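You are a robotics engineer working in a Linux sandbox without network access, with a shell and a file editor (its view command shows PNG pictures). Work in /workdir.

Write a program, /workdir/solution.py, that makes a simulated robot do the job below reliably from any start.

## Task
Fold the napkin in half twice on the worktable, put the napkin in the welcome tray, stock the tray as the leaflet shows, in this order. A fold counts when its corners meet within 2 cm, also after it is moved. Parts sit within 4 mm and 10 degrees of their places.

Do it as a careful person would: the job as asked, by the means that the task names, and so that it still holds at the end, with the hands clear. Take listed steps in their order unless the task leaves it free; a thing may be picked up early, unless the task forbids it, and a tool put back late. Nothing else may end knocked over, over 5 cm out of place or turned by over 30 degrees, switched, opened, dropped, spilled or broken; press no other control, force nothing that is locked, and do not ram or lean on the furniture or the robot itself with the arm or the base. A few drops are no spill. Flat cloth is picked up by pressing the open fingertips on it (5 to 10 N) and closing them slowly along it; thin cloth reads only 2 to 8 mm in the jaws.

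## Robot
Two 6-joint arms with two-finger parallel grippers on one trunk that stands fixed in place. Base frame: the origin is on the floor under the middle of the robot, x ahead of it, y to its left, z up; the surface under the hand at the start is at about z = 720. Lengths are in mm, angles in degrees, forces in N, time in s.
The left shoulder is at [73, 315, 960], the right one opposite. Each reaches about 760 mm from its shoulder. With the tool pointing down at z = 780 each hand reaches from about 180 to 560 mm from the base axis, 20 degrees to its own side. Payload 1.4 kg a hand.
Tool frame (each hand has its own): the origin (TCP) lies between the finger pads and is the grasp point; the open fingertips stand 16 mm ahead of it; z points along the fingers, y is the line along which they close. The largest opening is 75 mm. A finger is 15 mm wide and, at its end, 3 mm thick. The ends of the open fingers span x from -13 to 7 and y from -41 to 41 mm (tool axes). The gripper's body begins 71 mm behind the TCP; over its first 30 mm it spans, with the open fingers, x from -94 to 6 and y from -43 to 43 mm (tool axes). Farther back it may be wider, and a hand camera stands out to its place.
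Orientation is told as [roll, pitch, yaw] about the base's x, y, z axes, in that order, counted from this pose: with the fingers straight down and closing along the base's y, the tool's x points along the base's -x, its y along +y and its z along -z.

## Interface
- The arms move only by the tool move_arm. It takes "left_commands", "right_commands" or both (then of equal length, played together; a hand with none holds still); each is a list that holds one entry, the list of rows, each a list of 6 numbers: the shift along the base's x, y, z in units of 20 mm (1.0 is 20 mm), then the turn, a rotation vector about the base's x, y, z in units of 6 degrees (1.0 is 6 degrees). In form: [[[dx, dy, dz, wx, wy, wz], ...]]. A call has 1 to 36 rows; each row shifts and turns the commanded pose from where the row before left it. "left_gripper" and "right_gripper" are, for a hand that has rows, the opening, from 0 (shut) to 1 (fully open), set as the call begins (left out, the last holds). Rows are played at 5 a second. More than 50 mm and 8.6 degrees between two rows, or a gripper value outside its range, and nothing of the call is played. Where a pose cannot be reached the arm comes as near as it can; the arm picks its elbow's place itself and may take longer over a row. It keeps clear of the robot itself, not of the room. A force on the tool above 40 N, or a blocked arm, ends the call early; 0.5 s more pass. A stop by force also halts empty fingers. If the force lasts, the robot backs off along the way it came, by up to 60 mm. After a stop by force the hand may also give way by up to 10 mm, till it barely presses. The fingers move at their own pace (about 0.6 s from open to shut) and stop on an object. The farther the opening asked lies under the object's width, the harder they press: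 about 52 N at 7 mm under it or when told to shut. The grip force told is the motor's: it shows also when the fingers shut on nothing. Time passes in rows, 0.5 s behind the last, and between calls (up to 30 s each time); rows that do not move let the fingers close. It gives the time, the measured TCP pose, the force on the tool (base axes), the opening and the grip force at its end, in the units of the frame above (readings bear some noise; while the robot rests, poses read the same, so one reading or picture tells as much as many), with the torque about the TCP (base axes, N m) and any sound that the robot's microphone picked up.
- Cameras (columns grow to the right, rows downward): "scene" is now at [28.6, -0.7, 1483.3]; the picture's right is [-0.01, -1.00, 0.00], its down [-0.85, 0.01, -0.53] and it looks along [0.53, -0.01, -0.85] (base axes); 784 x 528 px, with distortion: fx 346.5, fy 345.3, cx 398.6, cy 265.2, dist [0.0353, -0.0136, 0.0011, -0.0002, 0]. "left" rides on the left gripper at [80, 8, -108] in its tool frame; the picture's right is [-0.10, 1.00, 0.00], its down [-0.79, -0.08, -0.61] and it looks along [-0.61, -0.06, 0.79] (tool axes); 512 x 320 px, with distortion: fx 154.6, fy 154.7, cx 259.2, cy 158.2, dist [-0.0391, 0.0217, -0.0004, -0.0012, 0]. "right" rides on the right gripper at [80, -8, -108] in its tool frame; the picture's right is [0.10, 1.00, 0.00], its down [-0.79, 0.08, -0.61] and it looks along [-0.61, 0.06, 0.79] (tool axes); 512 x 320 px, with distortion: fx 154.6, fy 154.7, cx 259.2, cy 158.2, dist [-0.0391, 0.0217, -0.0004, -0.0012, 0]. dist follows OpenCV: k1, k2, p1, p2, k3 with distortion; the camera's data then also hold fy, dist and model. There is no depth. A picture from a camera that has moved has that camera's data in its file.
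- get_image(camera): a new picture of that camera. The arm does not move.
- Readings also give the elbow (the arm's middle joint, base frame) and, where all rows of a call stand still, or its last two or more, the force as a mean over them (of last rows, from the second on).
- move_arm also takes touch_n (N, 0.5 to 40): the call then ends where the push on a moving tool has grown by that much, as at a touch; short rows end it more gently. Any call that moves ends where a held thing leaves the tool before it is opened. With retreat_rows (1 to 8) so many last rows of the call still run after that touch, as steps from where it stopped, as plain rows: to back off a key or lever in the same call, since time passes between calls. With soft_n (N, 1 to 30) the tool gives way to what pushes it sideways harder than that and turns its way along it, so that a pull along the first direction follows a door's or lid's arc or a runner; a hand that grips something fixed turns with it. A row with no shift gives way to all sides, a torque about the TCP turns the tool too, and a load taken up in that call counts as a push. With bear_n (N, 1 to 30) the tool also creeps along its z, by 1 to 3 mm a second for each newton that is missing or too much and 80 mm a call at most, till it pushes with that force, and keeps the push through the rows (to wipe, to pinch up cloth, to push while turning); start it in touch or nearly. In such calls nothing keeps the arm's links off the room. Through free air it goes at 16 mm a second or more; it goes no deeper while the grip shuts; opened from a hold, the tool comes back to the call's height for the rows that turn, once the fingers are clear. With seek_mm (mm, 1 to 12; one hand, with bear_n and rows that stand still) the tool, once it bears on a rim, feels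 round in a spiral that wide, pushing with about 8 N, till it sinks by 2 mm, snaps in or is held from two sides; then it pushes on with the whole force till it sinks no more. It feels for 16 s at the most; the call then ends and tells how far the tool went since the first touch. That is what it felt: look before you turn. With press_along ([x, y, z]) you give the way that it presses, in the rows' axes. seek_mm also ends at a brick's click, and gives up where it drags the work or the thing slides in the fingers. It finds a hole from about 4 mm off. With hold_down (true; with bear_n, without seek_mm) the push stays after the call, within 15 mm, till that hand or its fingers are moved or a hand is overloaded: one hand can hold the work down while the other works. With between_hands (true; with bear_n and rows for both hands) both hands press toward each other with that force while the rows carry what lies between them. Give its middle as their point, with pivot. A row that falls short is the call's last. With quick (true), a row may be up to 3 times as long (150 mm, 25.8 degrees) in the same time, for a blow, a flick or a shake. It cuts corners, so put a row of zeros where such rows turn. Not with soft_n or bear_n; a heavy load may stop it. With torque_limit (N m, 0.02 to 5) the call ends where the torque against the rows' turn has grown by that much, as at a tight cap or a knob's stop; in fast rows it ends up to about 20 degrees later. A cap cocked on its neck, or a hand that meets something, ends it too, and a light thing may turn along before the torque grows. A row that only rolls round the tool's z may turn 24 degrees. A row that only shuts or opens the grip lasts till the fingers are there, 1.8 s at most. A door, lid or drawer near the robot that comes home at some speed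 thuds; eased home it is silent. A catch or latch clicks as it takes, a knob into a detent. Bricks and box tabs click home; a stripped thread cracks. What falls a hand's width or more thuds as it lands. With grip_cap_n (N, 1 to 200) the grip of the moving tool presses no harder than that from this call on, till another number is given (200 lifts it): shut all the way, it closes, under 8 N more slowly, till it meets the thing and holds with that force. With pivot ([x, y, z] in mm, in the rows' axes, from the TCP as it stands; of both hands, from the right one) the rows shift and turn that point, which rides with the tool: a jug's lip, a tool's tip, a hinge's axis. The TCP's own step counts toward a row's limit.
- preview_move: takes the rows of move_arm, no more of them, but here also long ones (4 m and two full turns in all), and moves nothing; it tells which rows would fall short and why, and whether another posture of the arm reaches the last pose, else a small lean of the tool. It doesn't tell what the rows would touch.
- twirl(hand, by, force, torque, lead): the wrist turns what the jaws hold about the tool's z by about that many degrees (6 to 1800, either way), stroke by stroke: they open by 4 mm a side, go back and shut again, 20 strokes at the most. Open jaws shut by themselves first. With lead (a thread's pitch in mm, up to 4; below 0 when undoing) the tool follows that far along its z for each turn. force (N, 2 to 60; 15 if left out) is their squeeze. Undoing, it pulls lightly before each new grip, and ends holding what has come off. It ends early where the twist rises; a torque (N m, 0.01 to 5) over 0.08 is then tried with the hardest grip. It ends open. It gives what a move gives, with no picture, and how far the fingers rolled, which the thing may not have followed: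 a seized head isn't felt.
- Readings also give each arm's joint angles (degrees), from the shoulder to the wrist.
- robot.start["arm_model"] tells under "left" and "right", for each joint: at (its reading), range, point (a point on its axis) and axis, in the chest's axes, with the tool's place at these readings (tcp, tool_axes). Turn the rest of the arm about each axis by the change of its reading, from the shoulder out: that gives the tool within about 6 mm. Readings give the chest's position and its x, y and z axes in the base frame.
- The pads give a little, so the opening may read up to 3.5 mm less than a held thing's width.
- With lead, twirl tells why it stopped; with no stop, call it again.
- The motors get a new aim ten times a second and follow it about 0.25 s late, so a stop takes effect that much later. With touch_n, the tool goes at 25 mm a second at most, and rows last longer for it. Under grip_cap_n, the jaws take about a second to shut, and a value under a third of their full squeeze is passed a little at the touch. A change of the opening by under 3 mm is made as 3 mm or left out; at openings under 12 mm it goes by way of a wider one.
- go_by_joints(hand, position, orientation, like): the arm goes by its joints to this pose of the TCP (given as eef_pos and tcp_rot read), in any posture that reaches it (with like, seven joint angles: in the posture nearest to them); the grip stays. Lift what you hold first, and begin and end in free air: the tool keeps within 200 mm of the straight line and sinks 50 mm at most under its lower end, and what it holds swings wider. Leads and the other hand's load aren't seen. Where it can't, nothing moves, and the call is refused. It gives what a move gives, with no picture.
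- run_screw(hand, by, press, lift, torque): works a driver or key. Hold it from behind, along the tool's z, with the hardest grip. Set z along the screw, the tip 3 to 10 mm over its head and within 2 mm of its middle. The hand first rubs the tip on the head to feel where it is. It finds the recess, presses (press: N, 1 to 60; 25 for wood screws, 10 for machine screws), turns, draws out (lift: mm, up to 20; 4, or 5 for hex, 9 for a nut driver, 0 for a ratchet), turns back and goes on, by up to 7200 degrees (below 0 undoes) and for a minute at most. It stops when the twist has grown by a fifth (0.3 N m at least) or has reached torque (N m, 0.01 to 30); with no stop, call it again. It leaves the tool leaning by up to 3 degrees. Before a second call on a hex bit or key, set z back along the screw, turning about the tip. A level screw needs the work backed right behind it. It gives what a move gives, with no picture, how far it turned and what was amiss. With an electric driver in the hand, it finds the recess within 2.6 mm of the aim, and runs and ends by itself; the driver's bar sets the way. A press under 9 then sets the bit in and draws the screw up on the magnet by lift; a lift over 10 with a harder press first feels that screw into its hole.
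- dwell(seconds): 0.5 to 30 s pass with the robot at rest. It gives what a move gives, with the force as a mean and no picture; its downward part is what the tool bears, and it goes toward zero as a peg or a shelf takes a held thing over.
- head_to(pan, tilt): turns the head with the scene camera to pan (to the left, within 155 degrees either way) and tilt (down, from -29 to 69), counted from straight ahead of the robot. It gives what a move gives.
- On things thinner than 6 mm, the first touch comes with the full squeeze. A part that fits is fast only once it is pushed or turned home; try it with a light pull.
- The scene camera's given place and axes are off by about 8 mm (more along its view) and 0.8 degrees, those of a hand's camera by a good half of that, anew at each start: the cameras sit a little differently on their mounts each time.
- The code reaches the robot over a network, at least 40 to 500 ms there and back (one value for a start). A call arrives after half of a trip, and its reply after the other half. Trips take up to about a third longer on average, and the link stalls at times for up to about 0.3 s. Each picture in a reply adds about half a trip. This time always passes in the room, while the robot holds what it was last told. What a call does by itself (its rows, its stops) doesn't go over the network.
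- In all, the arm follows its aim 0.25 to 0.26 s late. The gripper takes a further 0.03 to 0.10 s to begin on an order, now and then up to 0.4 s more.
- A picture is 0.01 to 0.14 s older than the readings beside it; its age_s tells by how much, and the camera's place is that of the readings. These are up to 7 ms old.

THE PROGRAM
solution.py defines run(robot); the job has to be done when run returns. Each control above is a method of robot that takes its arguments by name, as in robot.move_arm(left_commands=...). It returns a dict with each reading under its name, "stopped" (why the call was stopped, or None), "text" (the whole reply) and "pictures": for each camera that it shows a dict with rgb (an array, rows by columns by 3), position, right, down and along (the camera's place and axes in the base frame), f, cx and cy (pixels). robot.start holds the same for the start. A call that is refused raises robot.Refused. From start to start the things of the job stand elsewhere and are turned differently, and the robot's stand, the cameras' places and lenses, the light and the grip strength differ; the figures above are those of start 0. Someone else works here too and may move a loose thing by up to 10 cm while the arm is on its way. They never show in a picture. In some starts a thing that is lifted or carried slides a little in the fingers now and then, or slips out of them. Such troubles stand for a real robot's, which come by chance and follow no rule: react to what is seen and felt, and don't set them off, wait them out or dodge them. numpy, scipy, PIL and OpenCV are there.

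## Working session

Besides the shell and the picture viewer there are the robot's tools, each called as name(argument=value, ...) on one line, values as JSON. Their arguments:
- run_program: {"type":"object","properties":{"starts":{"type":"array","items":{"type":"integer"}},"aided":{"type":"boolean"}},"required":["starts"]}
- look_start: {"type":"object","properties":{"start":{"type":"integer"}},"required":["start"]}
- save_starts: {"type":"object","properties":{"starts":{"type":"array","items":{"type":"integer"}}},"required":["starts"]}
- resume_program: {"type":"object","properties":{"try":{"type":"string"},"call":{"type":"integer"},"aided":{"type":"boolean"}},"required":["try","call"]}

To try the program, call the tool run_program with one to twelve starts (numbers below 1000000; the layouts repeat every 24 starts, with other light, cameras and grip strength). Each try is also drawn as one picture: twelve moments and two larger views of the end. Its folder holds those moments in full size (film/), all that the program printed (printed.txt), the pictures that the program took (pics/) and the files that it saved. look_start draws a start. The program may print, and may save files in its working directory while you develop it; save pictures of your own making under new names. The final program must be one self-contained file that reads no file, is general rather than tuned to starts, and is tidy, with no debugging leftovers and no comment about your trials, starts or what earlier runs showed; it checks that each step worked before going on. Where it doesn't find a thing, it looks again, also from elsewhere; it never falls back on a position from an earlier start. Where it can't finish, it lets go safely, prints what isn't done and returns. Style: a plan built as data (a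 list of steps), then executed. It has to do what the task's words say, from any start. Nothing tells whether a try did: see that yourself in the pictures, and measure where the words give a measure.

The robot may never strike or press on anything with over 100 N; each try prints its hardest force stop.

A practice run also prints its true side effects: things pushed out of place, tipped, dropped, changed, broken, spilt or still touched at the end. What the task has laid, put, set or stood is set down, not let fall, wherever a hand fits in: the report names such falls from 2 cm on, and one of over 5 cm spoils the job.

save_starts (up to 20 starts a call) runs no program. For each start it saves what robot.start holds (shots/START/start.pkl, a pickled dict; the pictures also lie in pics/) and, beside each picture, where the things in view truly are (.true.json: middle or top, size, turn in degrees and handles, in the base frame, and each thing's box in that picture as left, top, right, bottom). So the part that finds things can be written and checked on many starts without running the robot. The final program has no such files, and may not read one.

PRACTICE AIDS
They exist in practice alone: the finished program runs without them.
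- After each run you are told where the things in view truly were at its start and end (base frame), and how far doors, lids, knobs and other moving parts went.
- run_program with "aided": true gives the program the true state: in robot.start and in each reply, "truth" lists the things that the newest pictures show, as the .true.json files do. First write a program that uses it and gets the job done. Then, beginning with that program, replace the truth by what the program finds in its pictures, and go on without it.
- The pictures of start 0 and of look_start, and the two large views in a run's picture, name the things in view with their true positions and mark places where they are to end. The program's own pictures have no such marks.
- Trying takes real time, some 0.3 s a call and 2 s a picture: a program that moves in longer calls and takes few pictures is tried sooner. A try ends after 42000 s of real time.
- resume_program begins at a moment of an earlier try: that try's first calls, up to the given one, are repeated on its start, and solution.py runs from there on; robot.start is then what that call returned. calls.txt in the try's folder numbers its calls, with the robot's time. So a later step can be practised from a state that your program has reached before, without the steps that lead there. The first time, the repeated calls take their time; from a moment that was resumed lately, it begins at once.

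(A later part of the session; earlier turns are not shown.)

```bash
cd /workdir/dev; wc -l src/*.py; cat src/z_job.py; cat p_lab9.py
```

```text
   237 src/a_geometry.py
   163 src/b_table.py
   370 src/c_arms.py
    61 src/d_room.py
   292 src/e_models.py
   297 src/f_things.py
   173 src/g_cloth.py
   209 src/k_hands.py
   520 src/l_parts.py
   686 src/m_napkin.py
    82 src/z_job.py
  3090 total
# ---------------------------------------------------------------- the job


@dataclass
class Step:
    """A step of the job. `shape` tells whether the napkin looks as it should after it; if not, the napkin is begun anew."""
    text: str
    work: callable
    arguments: tuple = ()
    shape: callable = None


class Job(NapkinWork):
    """Carries out a plan."""

    def napkin_step(self, step, before):
        """Tells whether a step on the napkin worked. It is tried again while the napkin keeps the shape from the step before."""
        for _ in range(3):
            grips = self.grips
            try:
                step.work(self)
            except Trouble as trouble:
                HOOK('trouble', trouble)
                self.grips = grips
                self.handlings += 1
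                self.see_cloth()
                if before.shape and before.shape(self):
                    continue
                return False
            self.see_cloth()
            HOOK('did', step, step.shape(self))
            return step.shape(self)
        return False

    def carry_out(self, plan):
        """Does the steps in their order. `done` counts those that hold."""
        self.done = 0
        while self.done < len(plan):
            step = plan[self.done]
            if step.shape is None:
                step.work(self, *step.arguments)
            elif not self.napkin_step(step, plan[self.done - 1]):
                self.done = next(k for k, other in enumerate(plan) if other.shape)
                if self.handlings >= MOST_HANDLINGS:
                    raise Trouble('the corners of the napkin do not come together')
                continue
            self.done += 1

    def withdraw(self):
        """Lets go of what the hands hold and takes them away."""
        for action in (*(functools.partial(self.rid_of, arm) for arm in self.arms), self.park):
                action()


# The pocket of each part, in the order of the leaflet.
STOCK = [(FLASK, 0), (CRANBERRY, 1), (APRICOT, 2), (HONEY, 3), (HEART, 6), (BELL, 5), (CUP, 4), (CUP, 7)]
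PLAN = [Step('find the things on the table', Job.survey, ([kind for kind, _ in STOCK],)),
        Step('make room beside the tray', Job.shift_tray),
        Step('spread the napkin', Job.spread, shape=Job.lies_open),
        Step('fold the napkin in half', Job.fold_once, shape=Job.is_strip),
        Step('turn the napkin', Job.swivel, shape=Job.is_strip),
        Step('fold the napkin in half again', Job.fold_again, shape=Job.is_packet),
        Step('flatten the corners of the napkin', Job.pat, shape=Job.is_packet),
        Step('put the napkin in the tray', Job.put_in_tray, shape=Job.lies_in_tray),
        *(Step(f'set the {kind.name} in pocket {pocket + 1}', Job.stock, (kind, pocket)) for kind, pocket in STOCK),
        Step('check the tray', Job.check_stock)]


def run(robot):
    job = Job(robot)
    try:
        job.carry_out(PLAN)
    except Exception as trouble:
        HOOK('trouble', trouble)
        job.withdraw()
        print(f'Stopped: {trouble}. Not done:', '; '.join(step.text for step in PLAN[job.done:]))
    else:
        print('The napkin is folded twice and lies in the stocked tray.')


HOOK=lambda *a: None
import sys; sys.path.insert(0,'/workdir/dev')
from hl import *
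LIMIT=2700
def late(): return time.time()-STATE['t0']>LIMIT
class Late(BaseException): pass
def heap_away(w):
    c=w.see_cloth(); A=w.right
    Q=w.choose_pinches({A:Pinch(c.middle,0,70,press=6)},80); w.pinch(Q,60)
    R=A.pose[1]; bed=w.tray.bed-25*w.tray.axes[:,1]
    w.carry([{A:(at_height(nib_of(A.pose),900),R)},{A:(at_height(bed,900),R)},{A:(at_height(bed,750),R)}],pace=30,loaded=True); w.let_go([A],70)
def parts(w):
    w.survey([k for k,_ in STOCK])
    try: heap_away(w)
    except Trouble as e: log('heap',e)
    for k,p in STOCK:
        store(w,f'before{p}')
        try: w.stock(k,p)
        except Trouble as e: log('FAIL',k.name,e)
    w.check_stock()
def napkin(w):
    plan=PLAN[:7]
    while True:
        w.carry_out(plan); log('NAPKIN DONE',nap_state()); w.handlings=0; plan=PLAN[1:7]
        if time.time()-STATE['t0']>LIMIT-500: return
class Lab(Job):
    def observe(s):
        if late(): raise Late
        super().observe()
    def is_packet(s): return (np.abs(s.measures()[0]-143)<19).all()
for st in PLAN:
    if st.shape is Job.is_packet: st.shape=Lab.is_packet
def go(robot,mode):
    w=Lab(robot); part_hooks(w,nap_hooks(w))
    try: mode(w)
    except Late: log('LATE')
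@guarded
def run(robot): go(robot,parts if startno()//24%2 else napkin)
```

```bash
cd /workdir/dev; sed -n 1,330p src/m_napkin.py
```

```text
# ---------------------------------------------------------------- handling the napkin

HALF = NAPKIN / 2
DRAG_HEIGHT = 14.0
SWIVEL_PRESS = 10.0
TRAY_SHIFT = 38.0
MOST_HANDLINGS = 110


@dataclass
class Pinch:
    """Where the fingertips meet the cloth, and the hand's yaw, opening and lean there.

    An `exact` pinch lies on a border between two stripes, by which the hand's picture guides it.
    """
    point: np.ndarray
    yaw: float
    opening: float = 50.0
    lean: float = 0.0
    cost: float = 0.0
    press: float = 8.0
    squeeze: float = 60.0
    exact: bool = False

    @property
    def pose(self):
        return by_nib(self.point, tool(self.yaw, self.lean))


@dataclass
class Lay:
    """A planned lift of the napkin through the stops of `rise`, and its way down through the points of `slope`.

    A stop gives, for each hand, the point of its nib and its orientation. `across` points from the right hand to the left.
    """
    pinches: dict
    rise: list
    across: np.ndarray
    widest: float
    slope: list
    rolls: tuple = (0,) * 12

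    def stop(self, middle, span, roll=0.0):
        return {arm: (middle + arm.side * span / 2 * self.across, turn(np.radians(roll) * Y) @ R) for arm, (_, R) in self.rise[-1].items()}

    def descent(self, span):
        return [self.stop(point, span, roll) for point, roll in zip(self.slope, self.rolls)]


class ClothWork(Worker):
    """Pinching, hanging and laying cloth."""

    grips = failures = ()
    handlings = 0

    def see_cloth(self):
        self.observe()
        self.lane = self.find_lane()
        self.kept_free = [patch_of_table(self.lane, X, 2 * NAPKIN, NAPKIN + 120)]
        return first([self.cloth], 'the napkin is not seen')

    def taken(self):
        """Points along the outlines of all that stands on the table."""
        return np.vstack([footprint(solid) for solid in self.things(self.tray) + [self.tray.hull]])

    def from_lane(self, part):
        return min(patch_of_table(self.lane - 10 * X, X, NAPKIN + 70, NAPKIN).distance(footprint(solid)).min() for solid in part.solids())

    def find_lane(self):
        """The middle of the place between the tray and the board on which the open napkin is worked."""
        outlines = [footprint(solid) for solid in (self.tray.hull, *self.board.solids())]

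        def merit(middle):
            tray, board = (patch_of_table(middle, X, NAPKIN + 40, NAPKIN).distance(outline).min() for outline in outlines)
            return min(tray - 8, board + 4, 40) - abs(middle[1]) / 8

        return max((np.array([max(self.table.low[0] + 168, 420), y, TABLE_Z]) for y in range(-220, 221, 4)), key=merit)

    def pinch_options(self, arm, wish, spread, leans):
        """Pinches like the wished one that an arm can make with both fingertips on the table, each with the arm's shape."""
        options, out = [], bearing(wish.point - arm.chain.base)
        for change, flip in itertools.product(range(-spread, spread + 1, 10), (0, 180)):
            yaw, last = out + wrap(wish.yaw + change + flip - out), None
            for lean in sorted(leans, key=abs) if abs(yaw - out) < (90 if spread > 20 else 130) else []:
                if spread > 20 and last is not None and lean < last + 15:
                    continue
                cost = (change / (5 + spread / 4)) ** 2 + (lean / 35) ** 2 + (lean / 36) ** 6 + (abs(yaw - out) / 100) ** 4
                pinch = replace(wish, yaw=yaw, lean=lean, cost=cost)
                if self.can_press(arm, pinch) and self.can_rise(arm, pinch.pose):
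                    last = lean
                    options.append((pinch, arm.shape(arm.joints(pinch.pose), wish.opening)))
        return options

    def can_press(self, arm, pinch):
        q = arm.joints(pinch.pose, margin=9)
        if q is None or arm.joints(shifted(pinch.pose, -8 * Z), margin=7) is None:
            return False
        shape = arm.shape(q, pinch.opening)
        return clearance(shape, self.solids(self.board)) > 7 and clearance(shape, self.board.solids()) > 2

    def can_rise(self, arm, pose):
        try:
            return all(self.leaned(arm, nib_of(pose) + by * Z, pose[1], 7.0) for by in (70, 170))
        except Trouble:
            return False

    def choose_pinches(self, wishes, spread, leans=range(-25, 41, 5)):
        """The best pinches like the wished ones that the hands can make together."""
        if sum(arm.side * wish.point[1] for arm, wish in wishes.items()) < -40 and len(wishes) > 1:
            return None
        options = [self.pinch_options(arm, wish, spread, leans) for arm, wish in wishes.items()]
        best, least = None, np.inf
        for choice in sorted(itertools.product(*options), key=lambda c: sum(pinch.cost for pinch, _ in c)):
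            pinches, shapes = zip(*choice)
            cost = sum(pinch.cost for pinch in pinches)
            if cost > least:
                break
            gap = gap_between(*shapes) if len(shapes) > 1 else np.inf
            cost += 0.2 * max(ARM_GAP + 12 - gap, 0)
            if gap > ARM_GAP and cost < least:
                best, least = dict(zip(wishes, pinches)), cost
        return best

    def holding(self, stop, margins=(11.0,)):
        """Poses for a stop, leaned as reach and room need it."""
        for margin, gap, least in itertools.product(margins, (ARM_GAP + 10, ARM_GAP), (-30, 10, 20, 30, 40)):
            try:
                poses = {arm: self.leaned(arm, point, R, margin, least, margin, 4.0) for arm, (point, R) in stop.items()}
            except Trouble:
                continue
            if self.gap(poses, 5) > gap - 11 + margin:
                return poses
        raise Trouble('the hands cannot hold the napkin there')

    def carry(self, stops, **options):
        poses = [self.holding(stop, (11.0, 7.0, 3.0)) for stop in stops]
        self.body.move({arm: [p[arm] for p in poses] for arm in stops[0]}, **options)

    def approach(self, pinches):
        """Brings open fingertips to just above the cloth. Returns the poses in which they will touch it."""
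        self.travel({arm: self.raised(arm, pinch.pose, 70) for arm, pinch in pinches.items()},
                    {arm: pinch.opening for arm, pinch in pinches.items()})
        for arm in pinches:
            self.look(arm)
        poses = {arm: self.leaned(arm, pinch.point, pinch.pose[1], 6.0) for arm, pinch in pinches.items()}
        self.hover(poses)
        return poses

    def hover(self, poses, move=True):
        over = {arm: shifted(pose, 12 * Z) for arm, pose in poses.items()}
        if move:
            self.body.move({arm: [pose] for arm, pose in over.items()}, pace=18)
        self.body.settle(over, within=1.2, rounds=3, degrees=1.0)

    def off_border(self, arm, pinch):
        """How far beyond the border of an exact pinch the middle of the fingertips is, along their closing line."""
        across, tips = heading(pinch.yaw + 90), arm.pose[0] + arm.pose[1] @ TIP_APEXES.mean(0)
        phase = stripe_phase(self.glance(arm), arm.own_pixels(), at_height(tips, min(tips[2], TABLE_Z + 2)), across)
        return wrap(phase - math.copysign(CHECK / 4, self.cloth.phase(pinch.point, across)), CHECK)

    def press(self, pinches):
        """Presses open fingertips on the cloth, anew where they miss an exact pinch. Returns their poses."""
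        poses = self.approach(pinches)

        def correct(arm, hovered, miss):
            across = heading(pinches[arm].yaw + 90)
            poses[arm] = shifted(poses[arm], ((hovered - poses[arm][0]) @ across - miss) * across)

        for arm in [arm for arm, pinch in pinches.items() if pinch.exact]:
            miss = self.off_border(arm, pinches[arm])
            HOOK('miss', 'hover', arm, pinches[arm], miss)
            correct(arm, arm.pose[0], miss)
            self.hover({arm: poses[arm]}, abs(miss) > 4)
        arms = list(pinches)
        for allowed in (1.2, 1.5, 1.8, 2.4, np.inf):
            hovered = {arm: arm.pose[0] for arm in arms}
            self.body.move({arm: [shifted(poses[arm], -2 * Z)] for arm in arms}, pace=8, rest=3, pressing=True,
                           push={arm: -pinches[arm].press * (Z + 0.6 * flat(poses[arm][1][:, 2])) for arm in arms})
            misses = {arm: self.off_border(arm, pinches[arm]) for arm in arms if pinches[arm].exact}
            for arm, miss in misses.items():
                HOOK('miss', 'press', arm, pinches[arm], miss)
            arms = [arm for arm, miss in misses.items() if abs(miss) > allowed]
            if not arms:
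                break
            for arm in arms:
                correct(arm, hovered[arm], misses[arm])
            self.body.move({arm: [shifted(arm.pose, 12 * Z)] for arm in arms}, pace=8)
            self.hover({arm: poses[arm] for arm in arms})
        return poses

    def pinch(self, pinches, lift=25.0):
        """Presses open fingertips on the cloth, shuts them and lifts. A light press takes the upper layer, a firm one all."""
        poses, like = self.press(pinches), next(iter(pinches.values()))
        HOOK('pressed', poses)
        for _ in range(2):
            if not self.body.grip({arm: 0 for arm in poses}, rows=int(4 + max(arm.opening for arm in poses) / 6), grip_cap_n=like.squeeze)['stopped']:
                break
        HOOK('shut')
        self.body.move({arm: [self.raised(arm, pose, lift)] for arm, pose in poses.items()}, pace=15)
        HOOK('lifted')
        self.check_held(poses)

    @staticmethod
    def holds_cloth(arm):
        return 0.3 < arm.opening < 24 and arm.squeeze > 1

    def check_held(self, arms):
        if not all(map(self.holds_cloth, arms)):
            raise Trouble('the napkin is not in the fingers')

    def let_go(self, arms, opening=30):
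        if arms:
            self.grips = [nib_of(arm.pose) for arm in arms]
            self.body.grip({arm: max(opening, arm.opening) for arm in arms}, rows=3)
            self.body.move({arm: [self.raised(arm, arm.pose, 35), self.raised(arm, shifted(arm.pose, 20 * arm.side * Y), 70)]
                            for arm in arms}, pace=20, rest=0)

    def stretch(self, lay):
        """Moves the hands apart till the cloth between them is taut. Returns how far apart they are."""
        def span():
            return (nib_of(self.left.pose) - nib_of(self.right.pose)) @ lay.across

        top = np.mean([point for point, _ in lay.rise[-1].values()], axis=0)
        while span() < lay.widest - 6:
            before, step = span(), min(lay.widest / 8, lay.widest - span())
            self.carry([lay.stop(top, before + step)], pace=10, pressing=True)
            self.check_held(self.arms)
            if span() < before + 0.5 * step:
                break
        return span()

    def plan_lay(self, pinches, slope, across, widest=0.0, follow=None, rolls=(0,) * 12):
        """How to lift the napkin and draw it down a slope, with the hands abreast along `across`.

        The hands turn by the share `follow` of the cloth's turn; without it they turn as suits their reach.
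        """
        middle = np.mean([pinch.point for pinch in pinches.values()], axis=0)
        top = at_height((middle + slope[0]) / 2, slope[0][2])
        line = sum(arm.side * (pinch.point - middle) for arm, pinch in pinches.items())
        spin = wrap(bearing(across) - bearing(line)) if widest else 0.0
        span = widest and np.clip(0.95 * norm(line), min(160, widest - 8), widest - 8)
        for share in (follow,) if follow else (1.0, 0.6, 0.2):
            rise = [{} for _ in range(4)]
            for arm, pinch in pinches.items():
                yaw, lean = pinch.yaw + share * spin, pinch.lean
                if not follow:
                    yaw, lean = -arm.side * share * np.clip(-arm.side * (pinch.yaw + spin), -35, 110), 0
                for stop, t, up in zip(rise, (0.1, 0.4, 0.7, 1), (0.45, 0.75, 0.9, 1)):
                    aside = arm.side * (norm(line) + t * (span - norm(line))) / 2 * heading(bearing(line) + t * spin)
                    stop[arm] = (middle + (top - middle) * [t, t, up] + aside,
                                 tool(pinch.yaw + t * (yaw - pinch.yaw), pinch.lean + t * (lean - pinch.lean)))
            lay = Lay(pinches, rise, heading(bearing(line) + spin), widest, slope, rolls)
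            try:
                for stop in [stop for apart in {span, widest} for stop in lay.descent(apart)[::-1] + [lay.stop(top, apart)]] + rise:
                    self.holding(stop)
                for a, b in itertools.pairwise(lay.descent(span)):
                    self.holding({arm: blend(a[arm], b[arm], 0.5) for arm in a}, (7.0,))
                return lay
            except Trouble:
                continue
        return None

    def lay(self, lay):
        """Takes hold of the napkin, hangs it and lays it down again."""
        HOOK('plan', lay.pinches)
        arms = list(lay.pinches)
        self.handlings += 1
        try:
            self.pinch(lay.pinches)
            self.carry(lay.rise, pace=28)
            self.check_held(arms)
            span = self.stretch(lay) - lay.widest / 80 if lay.widest else 0
            self.carry(lay.descent(span)[:1], pace=22, rest=3, loaded=True)
            self.check_held(arms)
            HOOK('hang')
            self.carry(lay.descent(span)[1:], pace=18, loaded=True)
            HOOK('down')
            self.failures = ()
        except Trouble:
            self.failures += (lay.pinches,)
            self.sink([arm for arm in arms if self.holds_cloth(arm)])
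            raise
        finally:
            self.let_go([arm for arm in arms if arm.opening < 20 or nib_of(arm.pose)[2] < TABLE_Z + 40])

    def sink(self, arms):
        """Takes hands that still hold cloth down to the middle of the lane, if they can get there."""
        with contextlib.suppress(Trouble):
            if arms and max(nib_of(arm.pose)[2] for arm in arms) > TABLE_Z + 45:
                middle = np.mean([nib_of(arm.pose) for arm in arms], axis=0)
                self.carry([{arm: (at_height(self.lane + nib_of(arm.pose) - middle, z), arm.pose[1]) for arm in arms}
                            for z in (middle[2], TABLE_Z + 20)], pace=25, loaded=True)


class NapkinWork(ClothWork, PartWork):
    """Spreading and folding the napkin."""

    layers = 1
    open_corner = removals = 0
    chance = np.random.default_rng(0)

    @property
    def leeway(self):
        """How much more the napkin's shape may be off once it has been handled very often."""
        return max(self.handlings - 20, 0) / 10

    def long_slope(self, end, way, length):
        """A slope that starts as far back as there is room."""
        room = end[0] - max(self.table.low[0] - 45, 185) if way[0] > 0 else self.table.low[0] + 345 - end[0]
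        start = end - way * min(room / abs(way[0]), 1.4 * length)
        return [start + (length + 60) * Z, start + (length + 15) * Z, (start + end) / 2 + (length / 2 + 10) * Z, end + 5 * Z]

    def was_held(self, bend):
        return any(norm(flat(bend.point - grip)) < 80 for grip in self.grips)

    def drawn_out(self, wishes, side, spread=80):
        """Lays that draw the napkin out in its lane behind both hands: away from the robot (side 1) or toward it (-1)."""
        pinches = self.is_new(wishes) and self.choose_pinches(wishes, spread)
        ends = [self.lane + [side * (HALF - 8) + x, y, 0] for x, y in ((0, 0), (-12, 0), (0, 12), (0, -12), (-12, 20), (-12, -20), (25, 0))]
        for end in ends if pinches and side > 0 and self.dips()[0] > 0 else ():
            yield self.plan_lay(pinches, self.over_edge(end, NAPKIN - 14, 130), Y, NAPKIN - 8)
        for end in ends if pinches else ():
            yield self.plan_lay(pinches, self.long_slope(end, side * X, NAPKIN - 14), Y, NAPKIN - 8)

    def hem_pinches(self, bends, side):
        """Pairs of pinches at the ends of a hem with what they lose in merit: the one that is hard to reach may move along the hem."""
        wishes = {arm: Pinch(*bend.hold) for arm, bend in zip(self.arms, bends)}
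        yield 0, wishes
        far = max(self.arms, key=lambda arm: norm(wishes[arm].point - arm.chain.base))
        start, end = (bend.point for bend in (bends if far is self.left else bends[::-1]))
```

```bash
cd /workdir/dev; sed -n 330,690p src/m_napkin.py
```

```text
        start, end = (bend.point for bend in (bends if far is self.left else bends[::-1]))
        inward = side * np.cross(Z, unit(bends[0].point - bends[1].point))
        for by in (60, 100):
            if norm(end - start) - by > 160:
                yield 20 + 0.8 * by, wishes | {far: Pinch(start + by * unit(end - start) + 16 * inward, bearing(inward), 44)}

    def two_hand_spreads(self, cloth, stale):
        """Lays that take the napkin by the ends of a hem and draw it out with that hem in front."""
        choices, share = [], cloth.area / NAPKIN ** 2
        best_spin = 90 * (stale % 4 == 2 and share > 0.8)
        weight = np.interp(share, [0.5, 0.8], [0.2, 1.2]) + best_spin / 45
        for merit, start, end in cloth.hems()[:8] if share > 0.3 else cloth.far_sides():
            if min(start.hold[0][0], end.hold[0][0]) > self.table.low[0] + 15:
                held = self.was_held(start) + self.was_held(end)
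                merit += (share < 0.75) * self.chance.normal(0, 15 * min(stale, 4)) - (0, 15 * stale, 250)[held]
                for side, bends in ((1, (end, start)), (-1, (start, end))):
                    spin = abs(wrap(90 * side - bearing(end.point - start.point)))
                    for loss, wishes in self.hem_pinches(bends, side) if spin < 130 else ():
                        choices.append((merit - loss - weight * abs(spin - best_spin) + 10 * side, side, wishes))
        for _, side, wishes in sorted(choices, key=lambda choice: -choice[0])[:30]:
            yield from self.drawn_out(wishes, side)

    def is_new(self, wishes):
        """Whether these pinches differ from those that have failed since the napkin last moved."""
        return not any(failed.keys() == wishes.keys() and all(norm(failed[arm].point - wish.point) < 12 for arm, wish in wishes.items())
                       for failed in self.failures)

    def drawn_aslant(self, arm, wish):
        """Lays that draw the napkin out behind one hand."""
        pinches = self.is_new({arm: wish}) and self.choose_pinches({arm: wish}, 80)
        for angle, far in ((40, 160), (25, 140), (0, 120)) if pinches else ():
            way = heading(angle * arm.side)
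            yield self.plan_lay(pinches, self.long_slope(self.lane + far * way, way, 1.2 * NAPKIN), Y)

    def one_hand_spreads(self, cloth):
        """Lays that take the napkin by a sharp tip."""
        bends = [bend for bend in cloth.bends() if bend.hold[0][0] > self.table.low[0] + 15]
        for bend in sorted(bends, key=lambda bend: bend.angle - 60 * cloth.squareness(bend) + 150 * self.was_held(bend))[:4]:
            for arm in sorted(self.arms, key=lambda arm: -arm.side * bend.point[1]):
                yield from self.drawn_aslant(arm, Pinch(*bend.hold))

    def spreads(self, stale):
        """Lays that take folds out of the napkin. They differ as the count of `stale` ones, which did no good, rises."""
        cloth = self.cloth
        if self.layers == 2:
            yield from self.unfold_strip(cloth)
        if self.layers == 4:
            yield from self.unfold_packet(cloth)
        if stale % 6 == 5 and cloth.area < 0.7 * NAPKIN ** 2:
            yield from self.one_hand_spreads(cloth)
        yield from self.two_hand_spreads(cloth, stale)
        yield from self.one_hand_spreads(cloth)
        yield from self.unfold_packet(cloth)

    def spread(self):
        """Hangs the napkin and lays it down till it lies open, at least once."""
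        best = stale = 0
        self.see_cloth()
        while self.handlings < MOST_HANDLINGS:
            try:
                self.clear_lane()
                self.lay(self.planned(functools.partial(self.spreads, stale), 'the napkin offers no place to take it by'))
                self.layers = 1
            except Trouble as trouble:
                HOOK('trouble', trouble)
                self.handlings += 1
            area = self.see_cloth().area
            if self.lies_open():
                return
            best, stale = (area, 0) if area > best + 2000 else (0.98 * best, stale + 1)
        raise Trouble('the napkin does not come to lie open')

    def put_aside(self, part):
        """Takes a part out of the napkin's way, if it has not failed too often."""
        self.removals += 1
        if self.removals < 16:
            with contextlib.suppress(Trouble):
                self.make(part, functools.partial(self.way_aside, part, np.array([self.table.low[0] + 110, self.lane[1] + 400, TABLE_Z])))
            self.see_cloth()

    def clear_lane(self):
        for _ in range(3):
            part = min(self.loose, key=self.from_lane)
            if self.from_lane(part) < 16:
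                self.put_aside(part)

    def planned(self, plans, complaint):
        """The first of the plans. Parts near the lane are taken away where that makes one possible."""
        for _ in range(3):
            loose = self.loose
            nearest = sorted(loose, key=self.from_lane)
            for count in range(4):
                self.loose = nearest[count:]
                try:
                    plan = next(filter(None, plans()), None)
                finally:
                    self.loose = loose
                if plan:
                    break
            if not plan:
                break
            if not count:
                return plan
            self.put_aside(nearest[count - 1])
        raise Trouble(complaint)

    def tray_shift(self):
        """How far to draw the tray: aside where the napkin lacks room beside it, and nearer where pockets are hard to reach."""
        near, tray = self.table.low[0], footprint(self.tray.hull)
        seats = np.array([flat(Tray.seat(self.tray.rack, pocket)[0]) for pocket in range(len(POCKETS))])

        def merit(shift):
            moved = tray + shift
            width = footprint(self.board.solids()[0])[:, 1].min() - moved[moved[:, 0] < near + 350, 1].max(initial=-1e3)
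            reach = np.linalg.norm(seats + shift - self.right.chain.base, axis=1).max()
            return min(width, 365) - max(reach - 590, 0) - max(near + 10 - moved[:, 0].min(), 0) - 0.45 * norm(shift)

        return max([0 * X] + [TRAY_SHIFT * heading(angle) for angle in range(0, 360, 15)], key=merit)

    def shift_tray(self):
        """Takes the tray by its rim and draws it a little way, where that is needed."""
        arm, shift, (w, h) = self.right, self.tray_shift(), TRAY_HALF
        if not shift.any():
            return
        HOOK('note', ('shift', shift.round()))
        walls = [((0, RIM / 2 - h), 0), ((w - RIM / 2, 0), 90), ((RIM / 2 - w, 0), 90)]
        options = [pinch for place, yaw in walls
                   for pinch, _ in self.pinch_options(arm, Pinch(self.tray.at(*place, RIM_Z - 13), self.tray.yaw + yaw, 40), 0, range(0, 31, 10))
                   if arm.joints(shifted(pinch.pose, shift), margin=7) is not None]
        pinch = min(options, key=lambda pinch: pinch.cost + abs(np.cross(pinch.point - self.tray.centre, unit(shift))[2]) / 100, default=None)
        with contextlib.suppress(Trouble):
            self.approach({arm: replace(first([pinch], 'the rim is out of reach'), point=pinch.point + 10 * Z)})
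            self.body.move({arm: [pinch.pose]}, pace=8)
            self.body.grip({arm: 0}, rows=6, grip_cap_n=25)
            if abs(arm.opening - RIM) < 5:
                self.body.move({arm: [shifted(arm.pose, shift)]}, pace=5, rest=2, loaded=True)
        self.body.grip({arm: 40}, rows=3)
        self.body.move({arm: [self.raised(arm, arm.pose, 50)]}, pace=12)
        self.observe()

    def in_order(self, cloth):
        """The napkin's corners, counter-clockwise, with the side that was last held between the second and the third."""
        corners = cloth.corners()
        k = np.linalg.norm((corners + np.roll(corners, -1, axis=0)) / 2 - np.mean(self.grips or corners[:1], axis=0), axis=1).argmin()
        return np.roll(corners, 1 - k, axis=0)

    def measures(self):
        """The lengths of the napkin's sides and the bluntness of its corners, in order."""
        corners = self.in_order(self.cloth)
        return (np.linalg.norm(np.roll(corners, -1, axis=0) - corners, axis=1),
                np.linalg.norm(corners[:, None] - self.cloth.outline, axis=-1).min(1))

    def lies_open(self):
        if len(self.grips) < 2 or self.cloth.area < (0.9 - self.leeway / 200) * NAPKIN ** 2:
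            return False
        (a, b, c, d), (sides, blunt) = self.in_order(self.cloth), self.measures()
        return (abs(unit(b - a + c - d)[0]) > 0.85 and abs(sides[3] - NAPKIN + 2) < 9 + self.leeway
                and min(sides[::2]) > NAPKIN - 23 - self.leeway and (blunt < np.add([14, 17, 17, 14], self.leeway)).all())

    def is_strip(self):
        """Whether the napkin is folded in half with its corners together: else one layer would stand out."""
        sides, blunt = self.measures()
        return (np.abs(sides - [145, 288, 145, 291]) < np.add([9, 13, 9, 10], self.leeway)).all() and max(blunt[[0, 3]]) < 14 + self.leeway

    def is_packet(self):
        """Whether the napkin is folded twice with its corners together."""
        return (np.abs(self.measures()[0] - 143) < 11 + self.leeway).all()

    def lies_in_tray(self):
        inside = np.abs((self.cloth.outline - self.tray.bed) @ self.tray.axes)[:, :2] < BED_LONG / 2 + 3
        return inside.all() and (np.abs(self.cloth.sides() - 143) < 16 + self.leeway).all()

    def over_edge(self, end, hanging, dip):
        """The way for hanging cloth down in front of the table and then over the edge, which strokes it flat."""
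        near = self.table.low[0]
        x = max(near - 55, 204)
        return [np.array([x, end[1], TABLE_Z + z]) for x, z in
                ((x, hanging + 45), (x, hanging - dip), (near + 25, 0.6 * (hanging - dip)), (end[0] - 40, 16), (end[0], 6))]

    def dips(self):
        """How far hanging cloth may be let down in front of the table."""
        return (60, -15) if self.table.low[0] > 245 else (-15,)

    def abreast(self, wishes, leans):
        return self.choose_pinches(dict(zip(self.arms, sorted(wishes, key=lambda wish: -wish.point[1]))), 0, leans)

    def tracks(self, wide, long):
        """Middles of free tracks from the table's near edge: roomy ones near the robot's middle first."""
        x, found, taken = self.table.low[0] + long / 2 + 8, [], self.taken()
        for spare, y in itertools.product((60, 30, 10, -10, -25), sorted(range(-220, 221, 5), key=abs)):
            if all(abs(y - other) >= 15 for other in found) and patch_of_table(np.array([x, y, TABLE_Z]), X, long, wide + spare).distance(taken).min() > 0:
                found.append(y)
        return found

    def folds(self, pinches, wide, ahead):
        """Lays that take cloth by its middle line, so that its halves hang side by side."""
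        for dip, y, far in itertools.product(self.dips(), self.tracks(wide, ahead), (ahead, 175)) if pinches else ():
            way = self.over_edge(np.array([self.table.low[0] + far, y, TABLE_Z]), HALF - 10, dip)
            widest = norm(pinches[self.left].point - pinches[self.right].point) + 10
            for rolls in ((0, 0, 0, 20, 20), (30, 35, 30, 20, 20)):
                yield self.plan_lay(pinches, way, Y, widest, 1.0, rolls)

    def swivels(self, middle, closed):
        """Ways for both hands to turn the strip under their fingertips, so that one end points at the robot."""
        choices, taken = [], self.taken()
        for angle, way, x, y in itertools.product((60, 75, 90), (1, -1), range(165, 211, 15), range(-140, 141, 20)):
            place, spin = np.array([self.table.low[0] + x, y, TABLE_Z]), wrap(way * angle - bearing(closed))
            choices.append((norm(place - middle) + 3 * (90 - angle) + 0.5 * abs(spin) + 0.5 * abs(y) + x, place, spin, way))
        for spare, (_, place, spin, way) in itertools.product((12, -10, -30), sorted(choices, key=lambda choice: choice[0])):
            stops = [(middle + t * (place - middle), bearing(closed) + t * spin) for t in np.linspace(0, 1, 7)]
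            stops[-1] = place, stops[-1][1] + 5 * np.sign(spin)
            if all(patch_of_table(point, heading(yaw), HALF + spare, NAPKIN + spare).distance(taken).min() > 0 for point, yaw in stops[:1:-1]):
                across = HALF / 2 * heading(bearing(closed) + spin)
                if self.abreast(self.across_strip(place + across, place - across), range(20, 46, 5)):
                    yield self.presses(stops)

    def presses(self, stops):
        """The hands' ways for moving the strip through stops of its middle and its heading."""
        ways = {}
        for arm in self.arms:
            points = [point + arm.side * (95 + 0.5 * k) * heading(yaw + 90) for k, (point, yaw) in enumerate(stops)]
            start = bearing(points[3] - arm.chain.base) - stops[3][1]
            for lean in (0, 10, 20, 30, 40):
                way = [Pinch(point, start + yaw, 20, lean) for point, (_, yaw) in zip(points, stops)]
                if all(self.can_press(arm, pinch) for pinch in way[::-1]):
                    ways[arm] = way
                    break
            else:
                return None
        apart = all(self.gap({arm: way[k].pose for arm, way in ways.items()}, 20) > ARM_GAP for k in range(len(stops)))
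        return ways if apart else None

    def swivel(self):
        cloth, (a, b, c, d) = self.cloth, self.in_order(self.cloth)
        ways = self.planned(functools.partial(self.swivels, cloth.middle, np.cross(unit(c - b + d - a), Z)), 'there is no room to turn the napkin')
        self.handlings += 1
        HOOK('plan', {arm: way[0] for arm, way in ways.items()})
        poses = self.approach({arm: way[0] for arm, way in ways.items()})
        self.body.move({arm: [pose] for arm, pose in poses.items()}, pace=8, rest=3, push=dict.fromkeys(ways, -SWIVEL_PRESS * Z), pressing=True)
        self.body.move({arm: [pinch.pose for pinch in way[1:]] for arm, way in ways.items()}, pace=14, bear=-SWIVEL_PRESS * Z)
        self.let_go(self.arms, 20)
        way = ways[self.left]
        self.grips = [np.mean(self.grips, axis=0) + turn(np.radians(way[-1].yaw - way[0].yaw) * Z) @ ((b + c) / 2 - cloth.middle)]

    def fold_once(self):
        a, b, c, d = self.in_order(self.cloth)
        ends = self.cloth.on_border([a + HALF * unit(b - a), d + HALF * unit(c - d)], unit(b - a + c - d))
        HOOK('ends', ends)
        along = unit(ends[1] - ends[0])
        wishes = [Pinch(end + 17 * way, bearing(along), 44, exact=True) for end, way in zip(ends, (along, -along))]
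        self.lay(self.planned(lambda: (lay for least in (10, 20, -25) for lay in self.folds(self.abreast(wishes, range(least, 41, 5)), NAPKIN, 235)),
                              'there is no room to fold the napkin'))
        self.layers = 2

    @staticmethod
    def across_strip(closed, free):
        """Pinches that raise both layers of the strip between a point of its closed edge and one of its hems."""
        across = unit(free - closed)
        return [Pinch(closed + 14 * across, bearing(across), 44, press=10, exact=True),
                Pinch(free - 16 * across, bearing(across), 72, press=20, exact=True)]

    def fold_again(self):
        a, b, c, d = self.in_order(self.cloth)
        closed, free = self.cloth.on_border([(b + c) / 2, (a + d) / 2], unit(c - b + d - a))
        HOOK('note', ('snap', [round(norm(p - q), 1) for p, q in zip((closed, free), [(b + c) / 2, (a + d) / 2])]))
        self.lay(self.planned(lambda: self.folds(self.abreast(self.across_strip(closed, free), range(20, 46, 5)), HALF, 210),
                              'there is no room to fold the napkin again'))
        self.layers, self.open_corner = 4, 3 if free[1] > closed[1] else 0

    def inside_corners(self, cloth, by):
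        """The point that lies so far inside the stack of the four corners."""
        corner = self.in_order(cloth)[self.open_corner]
        return corner + by * unit(cloth.middle - corner)

    def pat(self):
        """Presses the stack of corners flat."""
        point = self.inside_corners(self.cloth, 12)
        pinches = first((self.choose_pinches({arm: Pinch(point, 0, 8)}, 80) for arm in sorted(self.arms, key=lambda arm: -arm.side * point[1])),
                        'no hand reaches the corners')
        HOOK('plan', pinches)
        for arm, pose in self.approach({arm: replace(pinch, point=point + 15 * Z) for arm, pinch in pinches.items()}).items():
            self.body.move({arm: [shifted(pose, -12 * Z)]}, pace=6, rest=3, push={arm: -10 * Z}, pressing=True)
            self.body.call('dwell', seconds=2)
            self.body.move({arm: [self.raised(arm, pose, 45)]}, pace=12)

    def unfold_strip(self, cloth):
        """Takes the upper layer by its hem and draws the napkin out again."""
        a, b, c, d = self.in_order(cloth)
        inward = unit(b - a + c - d)
        for ends in sorted([(a, d), (d, a)], key=lambda ends: -ends[0][1]):
            along = unit(ends[1] - ends[0])
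            yield from self.drawn_out({arm: Pinch(end + 24 * way + 28 * inward, bearing(along), 36)
                                       for arm, end, way in zip(self.arms, ends, (along, -along))}, -np.sign(np.cross(along, inward)[2]), 20)

    def unfold_packet(self, cloth):
        """Takes the upper layer near its corners and hangs the napkin from there."""
        corners = self.in_order(cloth)
        stack, closed = corners[self.open_corner], corners[3 - self.open_corner]
        along = unit(closed - stack)
        inward = unit(corners[1] - corners[0] + corners[2] - corners[3])
        wishes = [Pinch(stack + 22 * along + 32 * inward, bearing(along), 36), Pinch(closed - 12 * along + 32 * inward, bearing(along), 44)]
        if self.tray.hull.distance(cloth.middle) > 60:
            yield from self.drawn_out(dict(zip(self.arms, sorted(wishes, key=lambda wish: -wish.point[1]))), 1, 20)
        for by, arm in itertools.product((46, 60, 75, 100), sorted(self.arms, key=lambda arm: -arm.side * cloth.middle[1])):
            point = self.inside_corners(cloth, by)
            yield from self.drawn_aslant(arm, Pinch(at_height(point, min(self.tray.floor(point), BED_Z) + 3), 0, 34))

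    def drag_way(self, pinch, middle, tray, way):
        """The stops that draw the folded napkin over the rim, so that it enters the tray along `way`."""
        start, end = pinch.point, tray.bed + 52 * way
        knee = tray.bed - min(190, 0.6 * norm(flat(tray.bed - start))) * way
        t = np.linspace(0, 1, 60)[:, None]
        curve = (1 - t) ** 3 * start + 3 * t * (1 - t) * knee + t ** 3 * end
        marks = np.r_[0, np.cumsum(np.linalg.norm(np.diff(curve, axis=0), axis=1))]
        stops, behind, yaw = [], middle, pinch.yaw
        for last, point in itertools.pairwise(resampled(curve, marks, np.linspace(0, marks[-1], int(marks[-1] / 30) + 2))):
            yaw += wrap(bearing(point - behind) - bearing(last - behind))
            behind = point - unit(flat(point - behind)) * 1.3 * norm(start - middle)
            stops.append((at_height(point, np.interp(tray.hull.distance(at_height(point, TABLE_Z)), [25, 90], [RIM_Z + 14, TABLE_Z + DRAG_HEIGHT])), yaw))
        return stops + [(at_height(end + 6 * way, BED_Z + 8), yaw)]

    def put_in_tray(self):
        """Takes the folded napkin by the middle of its last fold and draws it into the tray."""
        arm, cloth, tray, (a, b, c, d) = self.right, self.cloth, self.tray, self.in_order(self.cloth)
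        along = unit(c - b)
        inward = np.cross(Z, along)
        wish = Pinch((b + c) / 2 + 8 * inward, bearing(along), 48, press=12, squeeze=8)
        choices = []
        for (pinch, _), k in itertools.product(self.pinch_options(arm, wish, 10, range(0, 41, 5)), range(4)):
            way = heading(tray.yaw + 90 * k)
            veer = abs(wrap(bearing(way) - bearing(tray.bed - pinch.point)))
            if veer < 75:
                choices.append((pinch.cost + (veer / 40) ** 2 + (wrap(bearing(way) - bearing(-inward)) / 70) ** 2, pinch, way))
        for _, pinch, way in sorted(choices, key=lambda choice: choice[0]):
            stops = self.drag_way(pinch, cloth.middle, tray, way)
            for follow, roll in itertools.product((1.0, 0.7), (20, 0)):
                plan = [{arm: (point, turn(np.radians(roll) * max(0, (i + 4 - len(stops)) / 3) * np.cross(Z, way))
                               @ tool(pinch.yaw + follow * (yaw - pinch.yaw), pinch.lean * max(1 - i / 4, 0)))}
                        for i, (point, yaw) in enumerate(stops)]
                try:
                    for stop in plan:
                        self.holding(stop, (7.0,))
                except Trouble:
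                    continue
                HOOK('plan', {arm: pinch})
                HOOK('note', ('drag', round(bearing(way)), follow, roll, round(stops[-1][1] - pinch.yaw)))
                try:
                    self.pinch({arm: pinch}, DRAG_HEIGHT)
                    self.carry(plan[:len(plan) // 3], pace=14, loaded=True)
                    HOOK('hang')
                    self.carry(plan[len(plan) // 3:], pace=14, loaded=True)
                    HOOK('down')
                finally:
                    self.let_go([arm], 26)
                return
        raise Trouble('the tray is out of reach')
```

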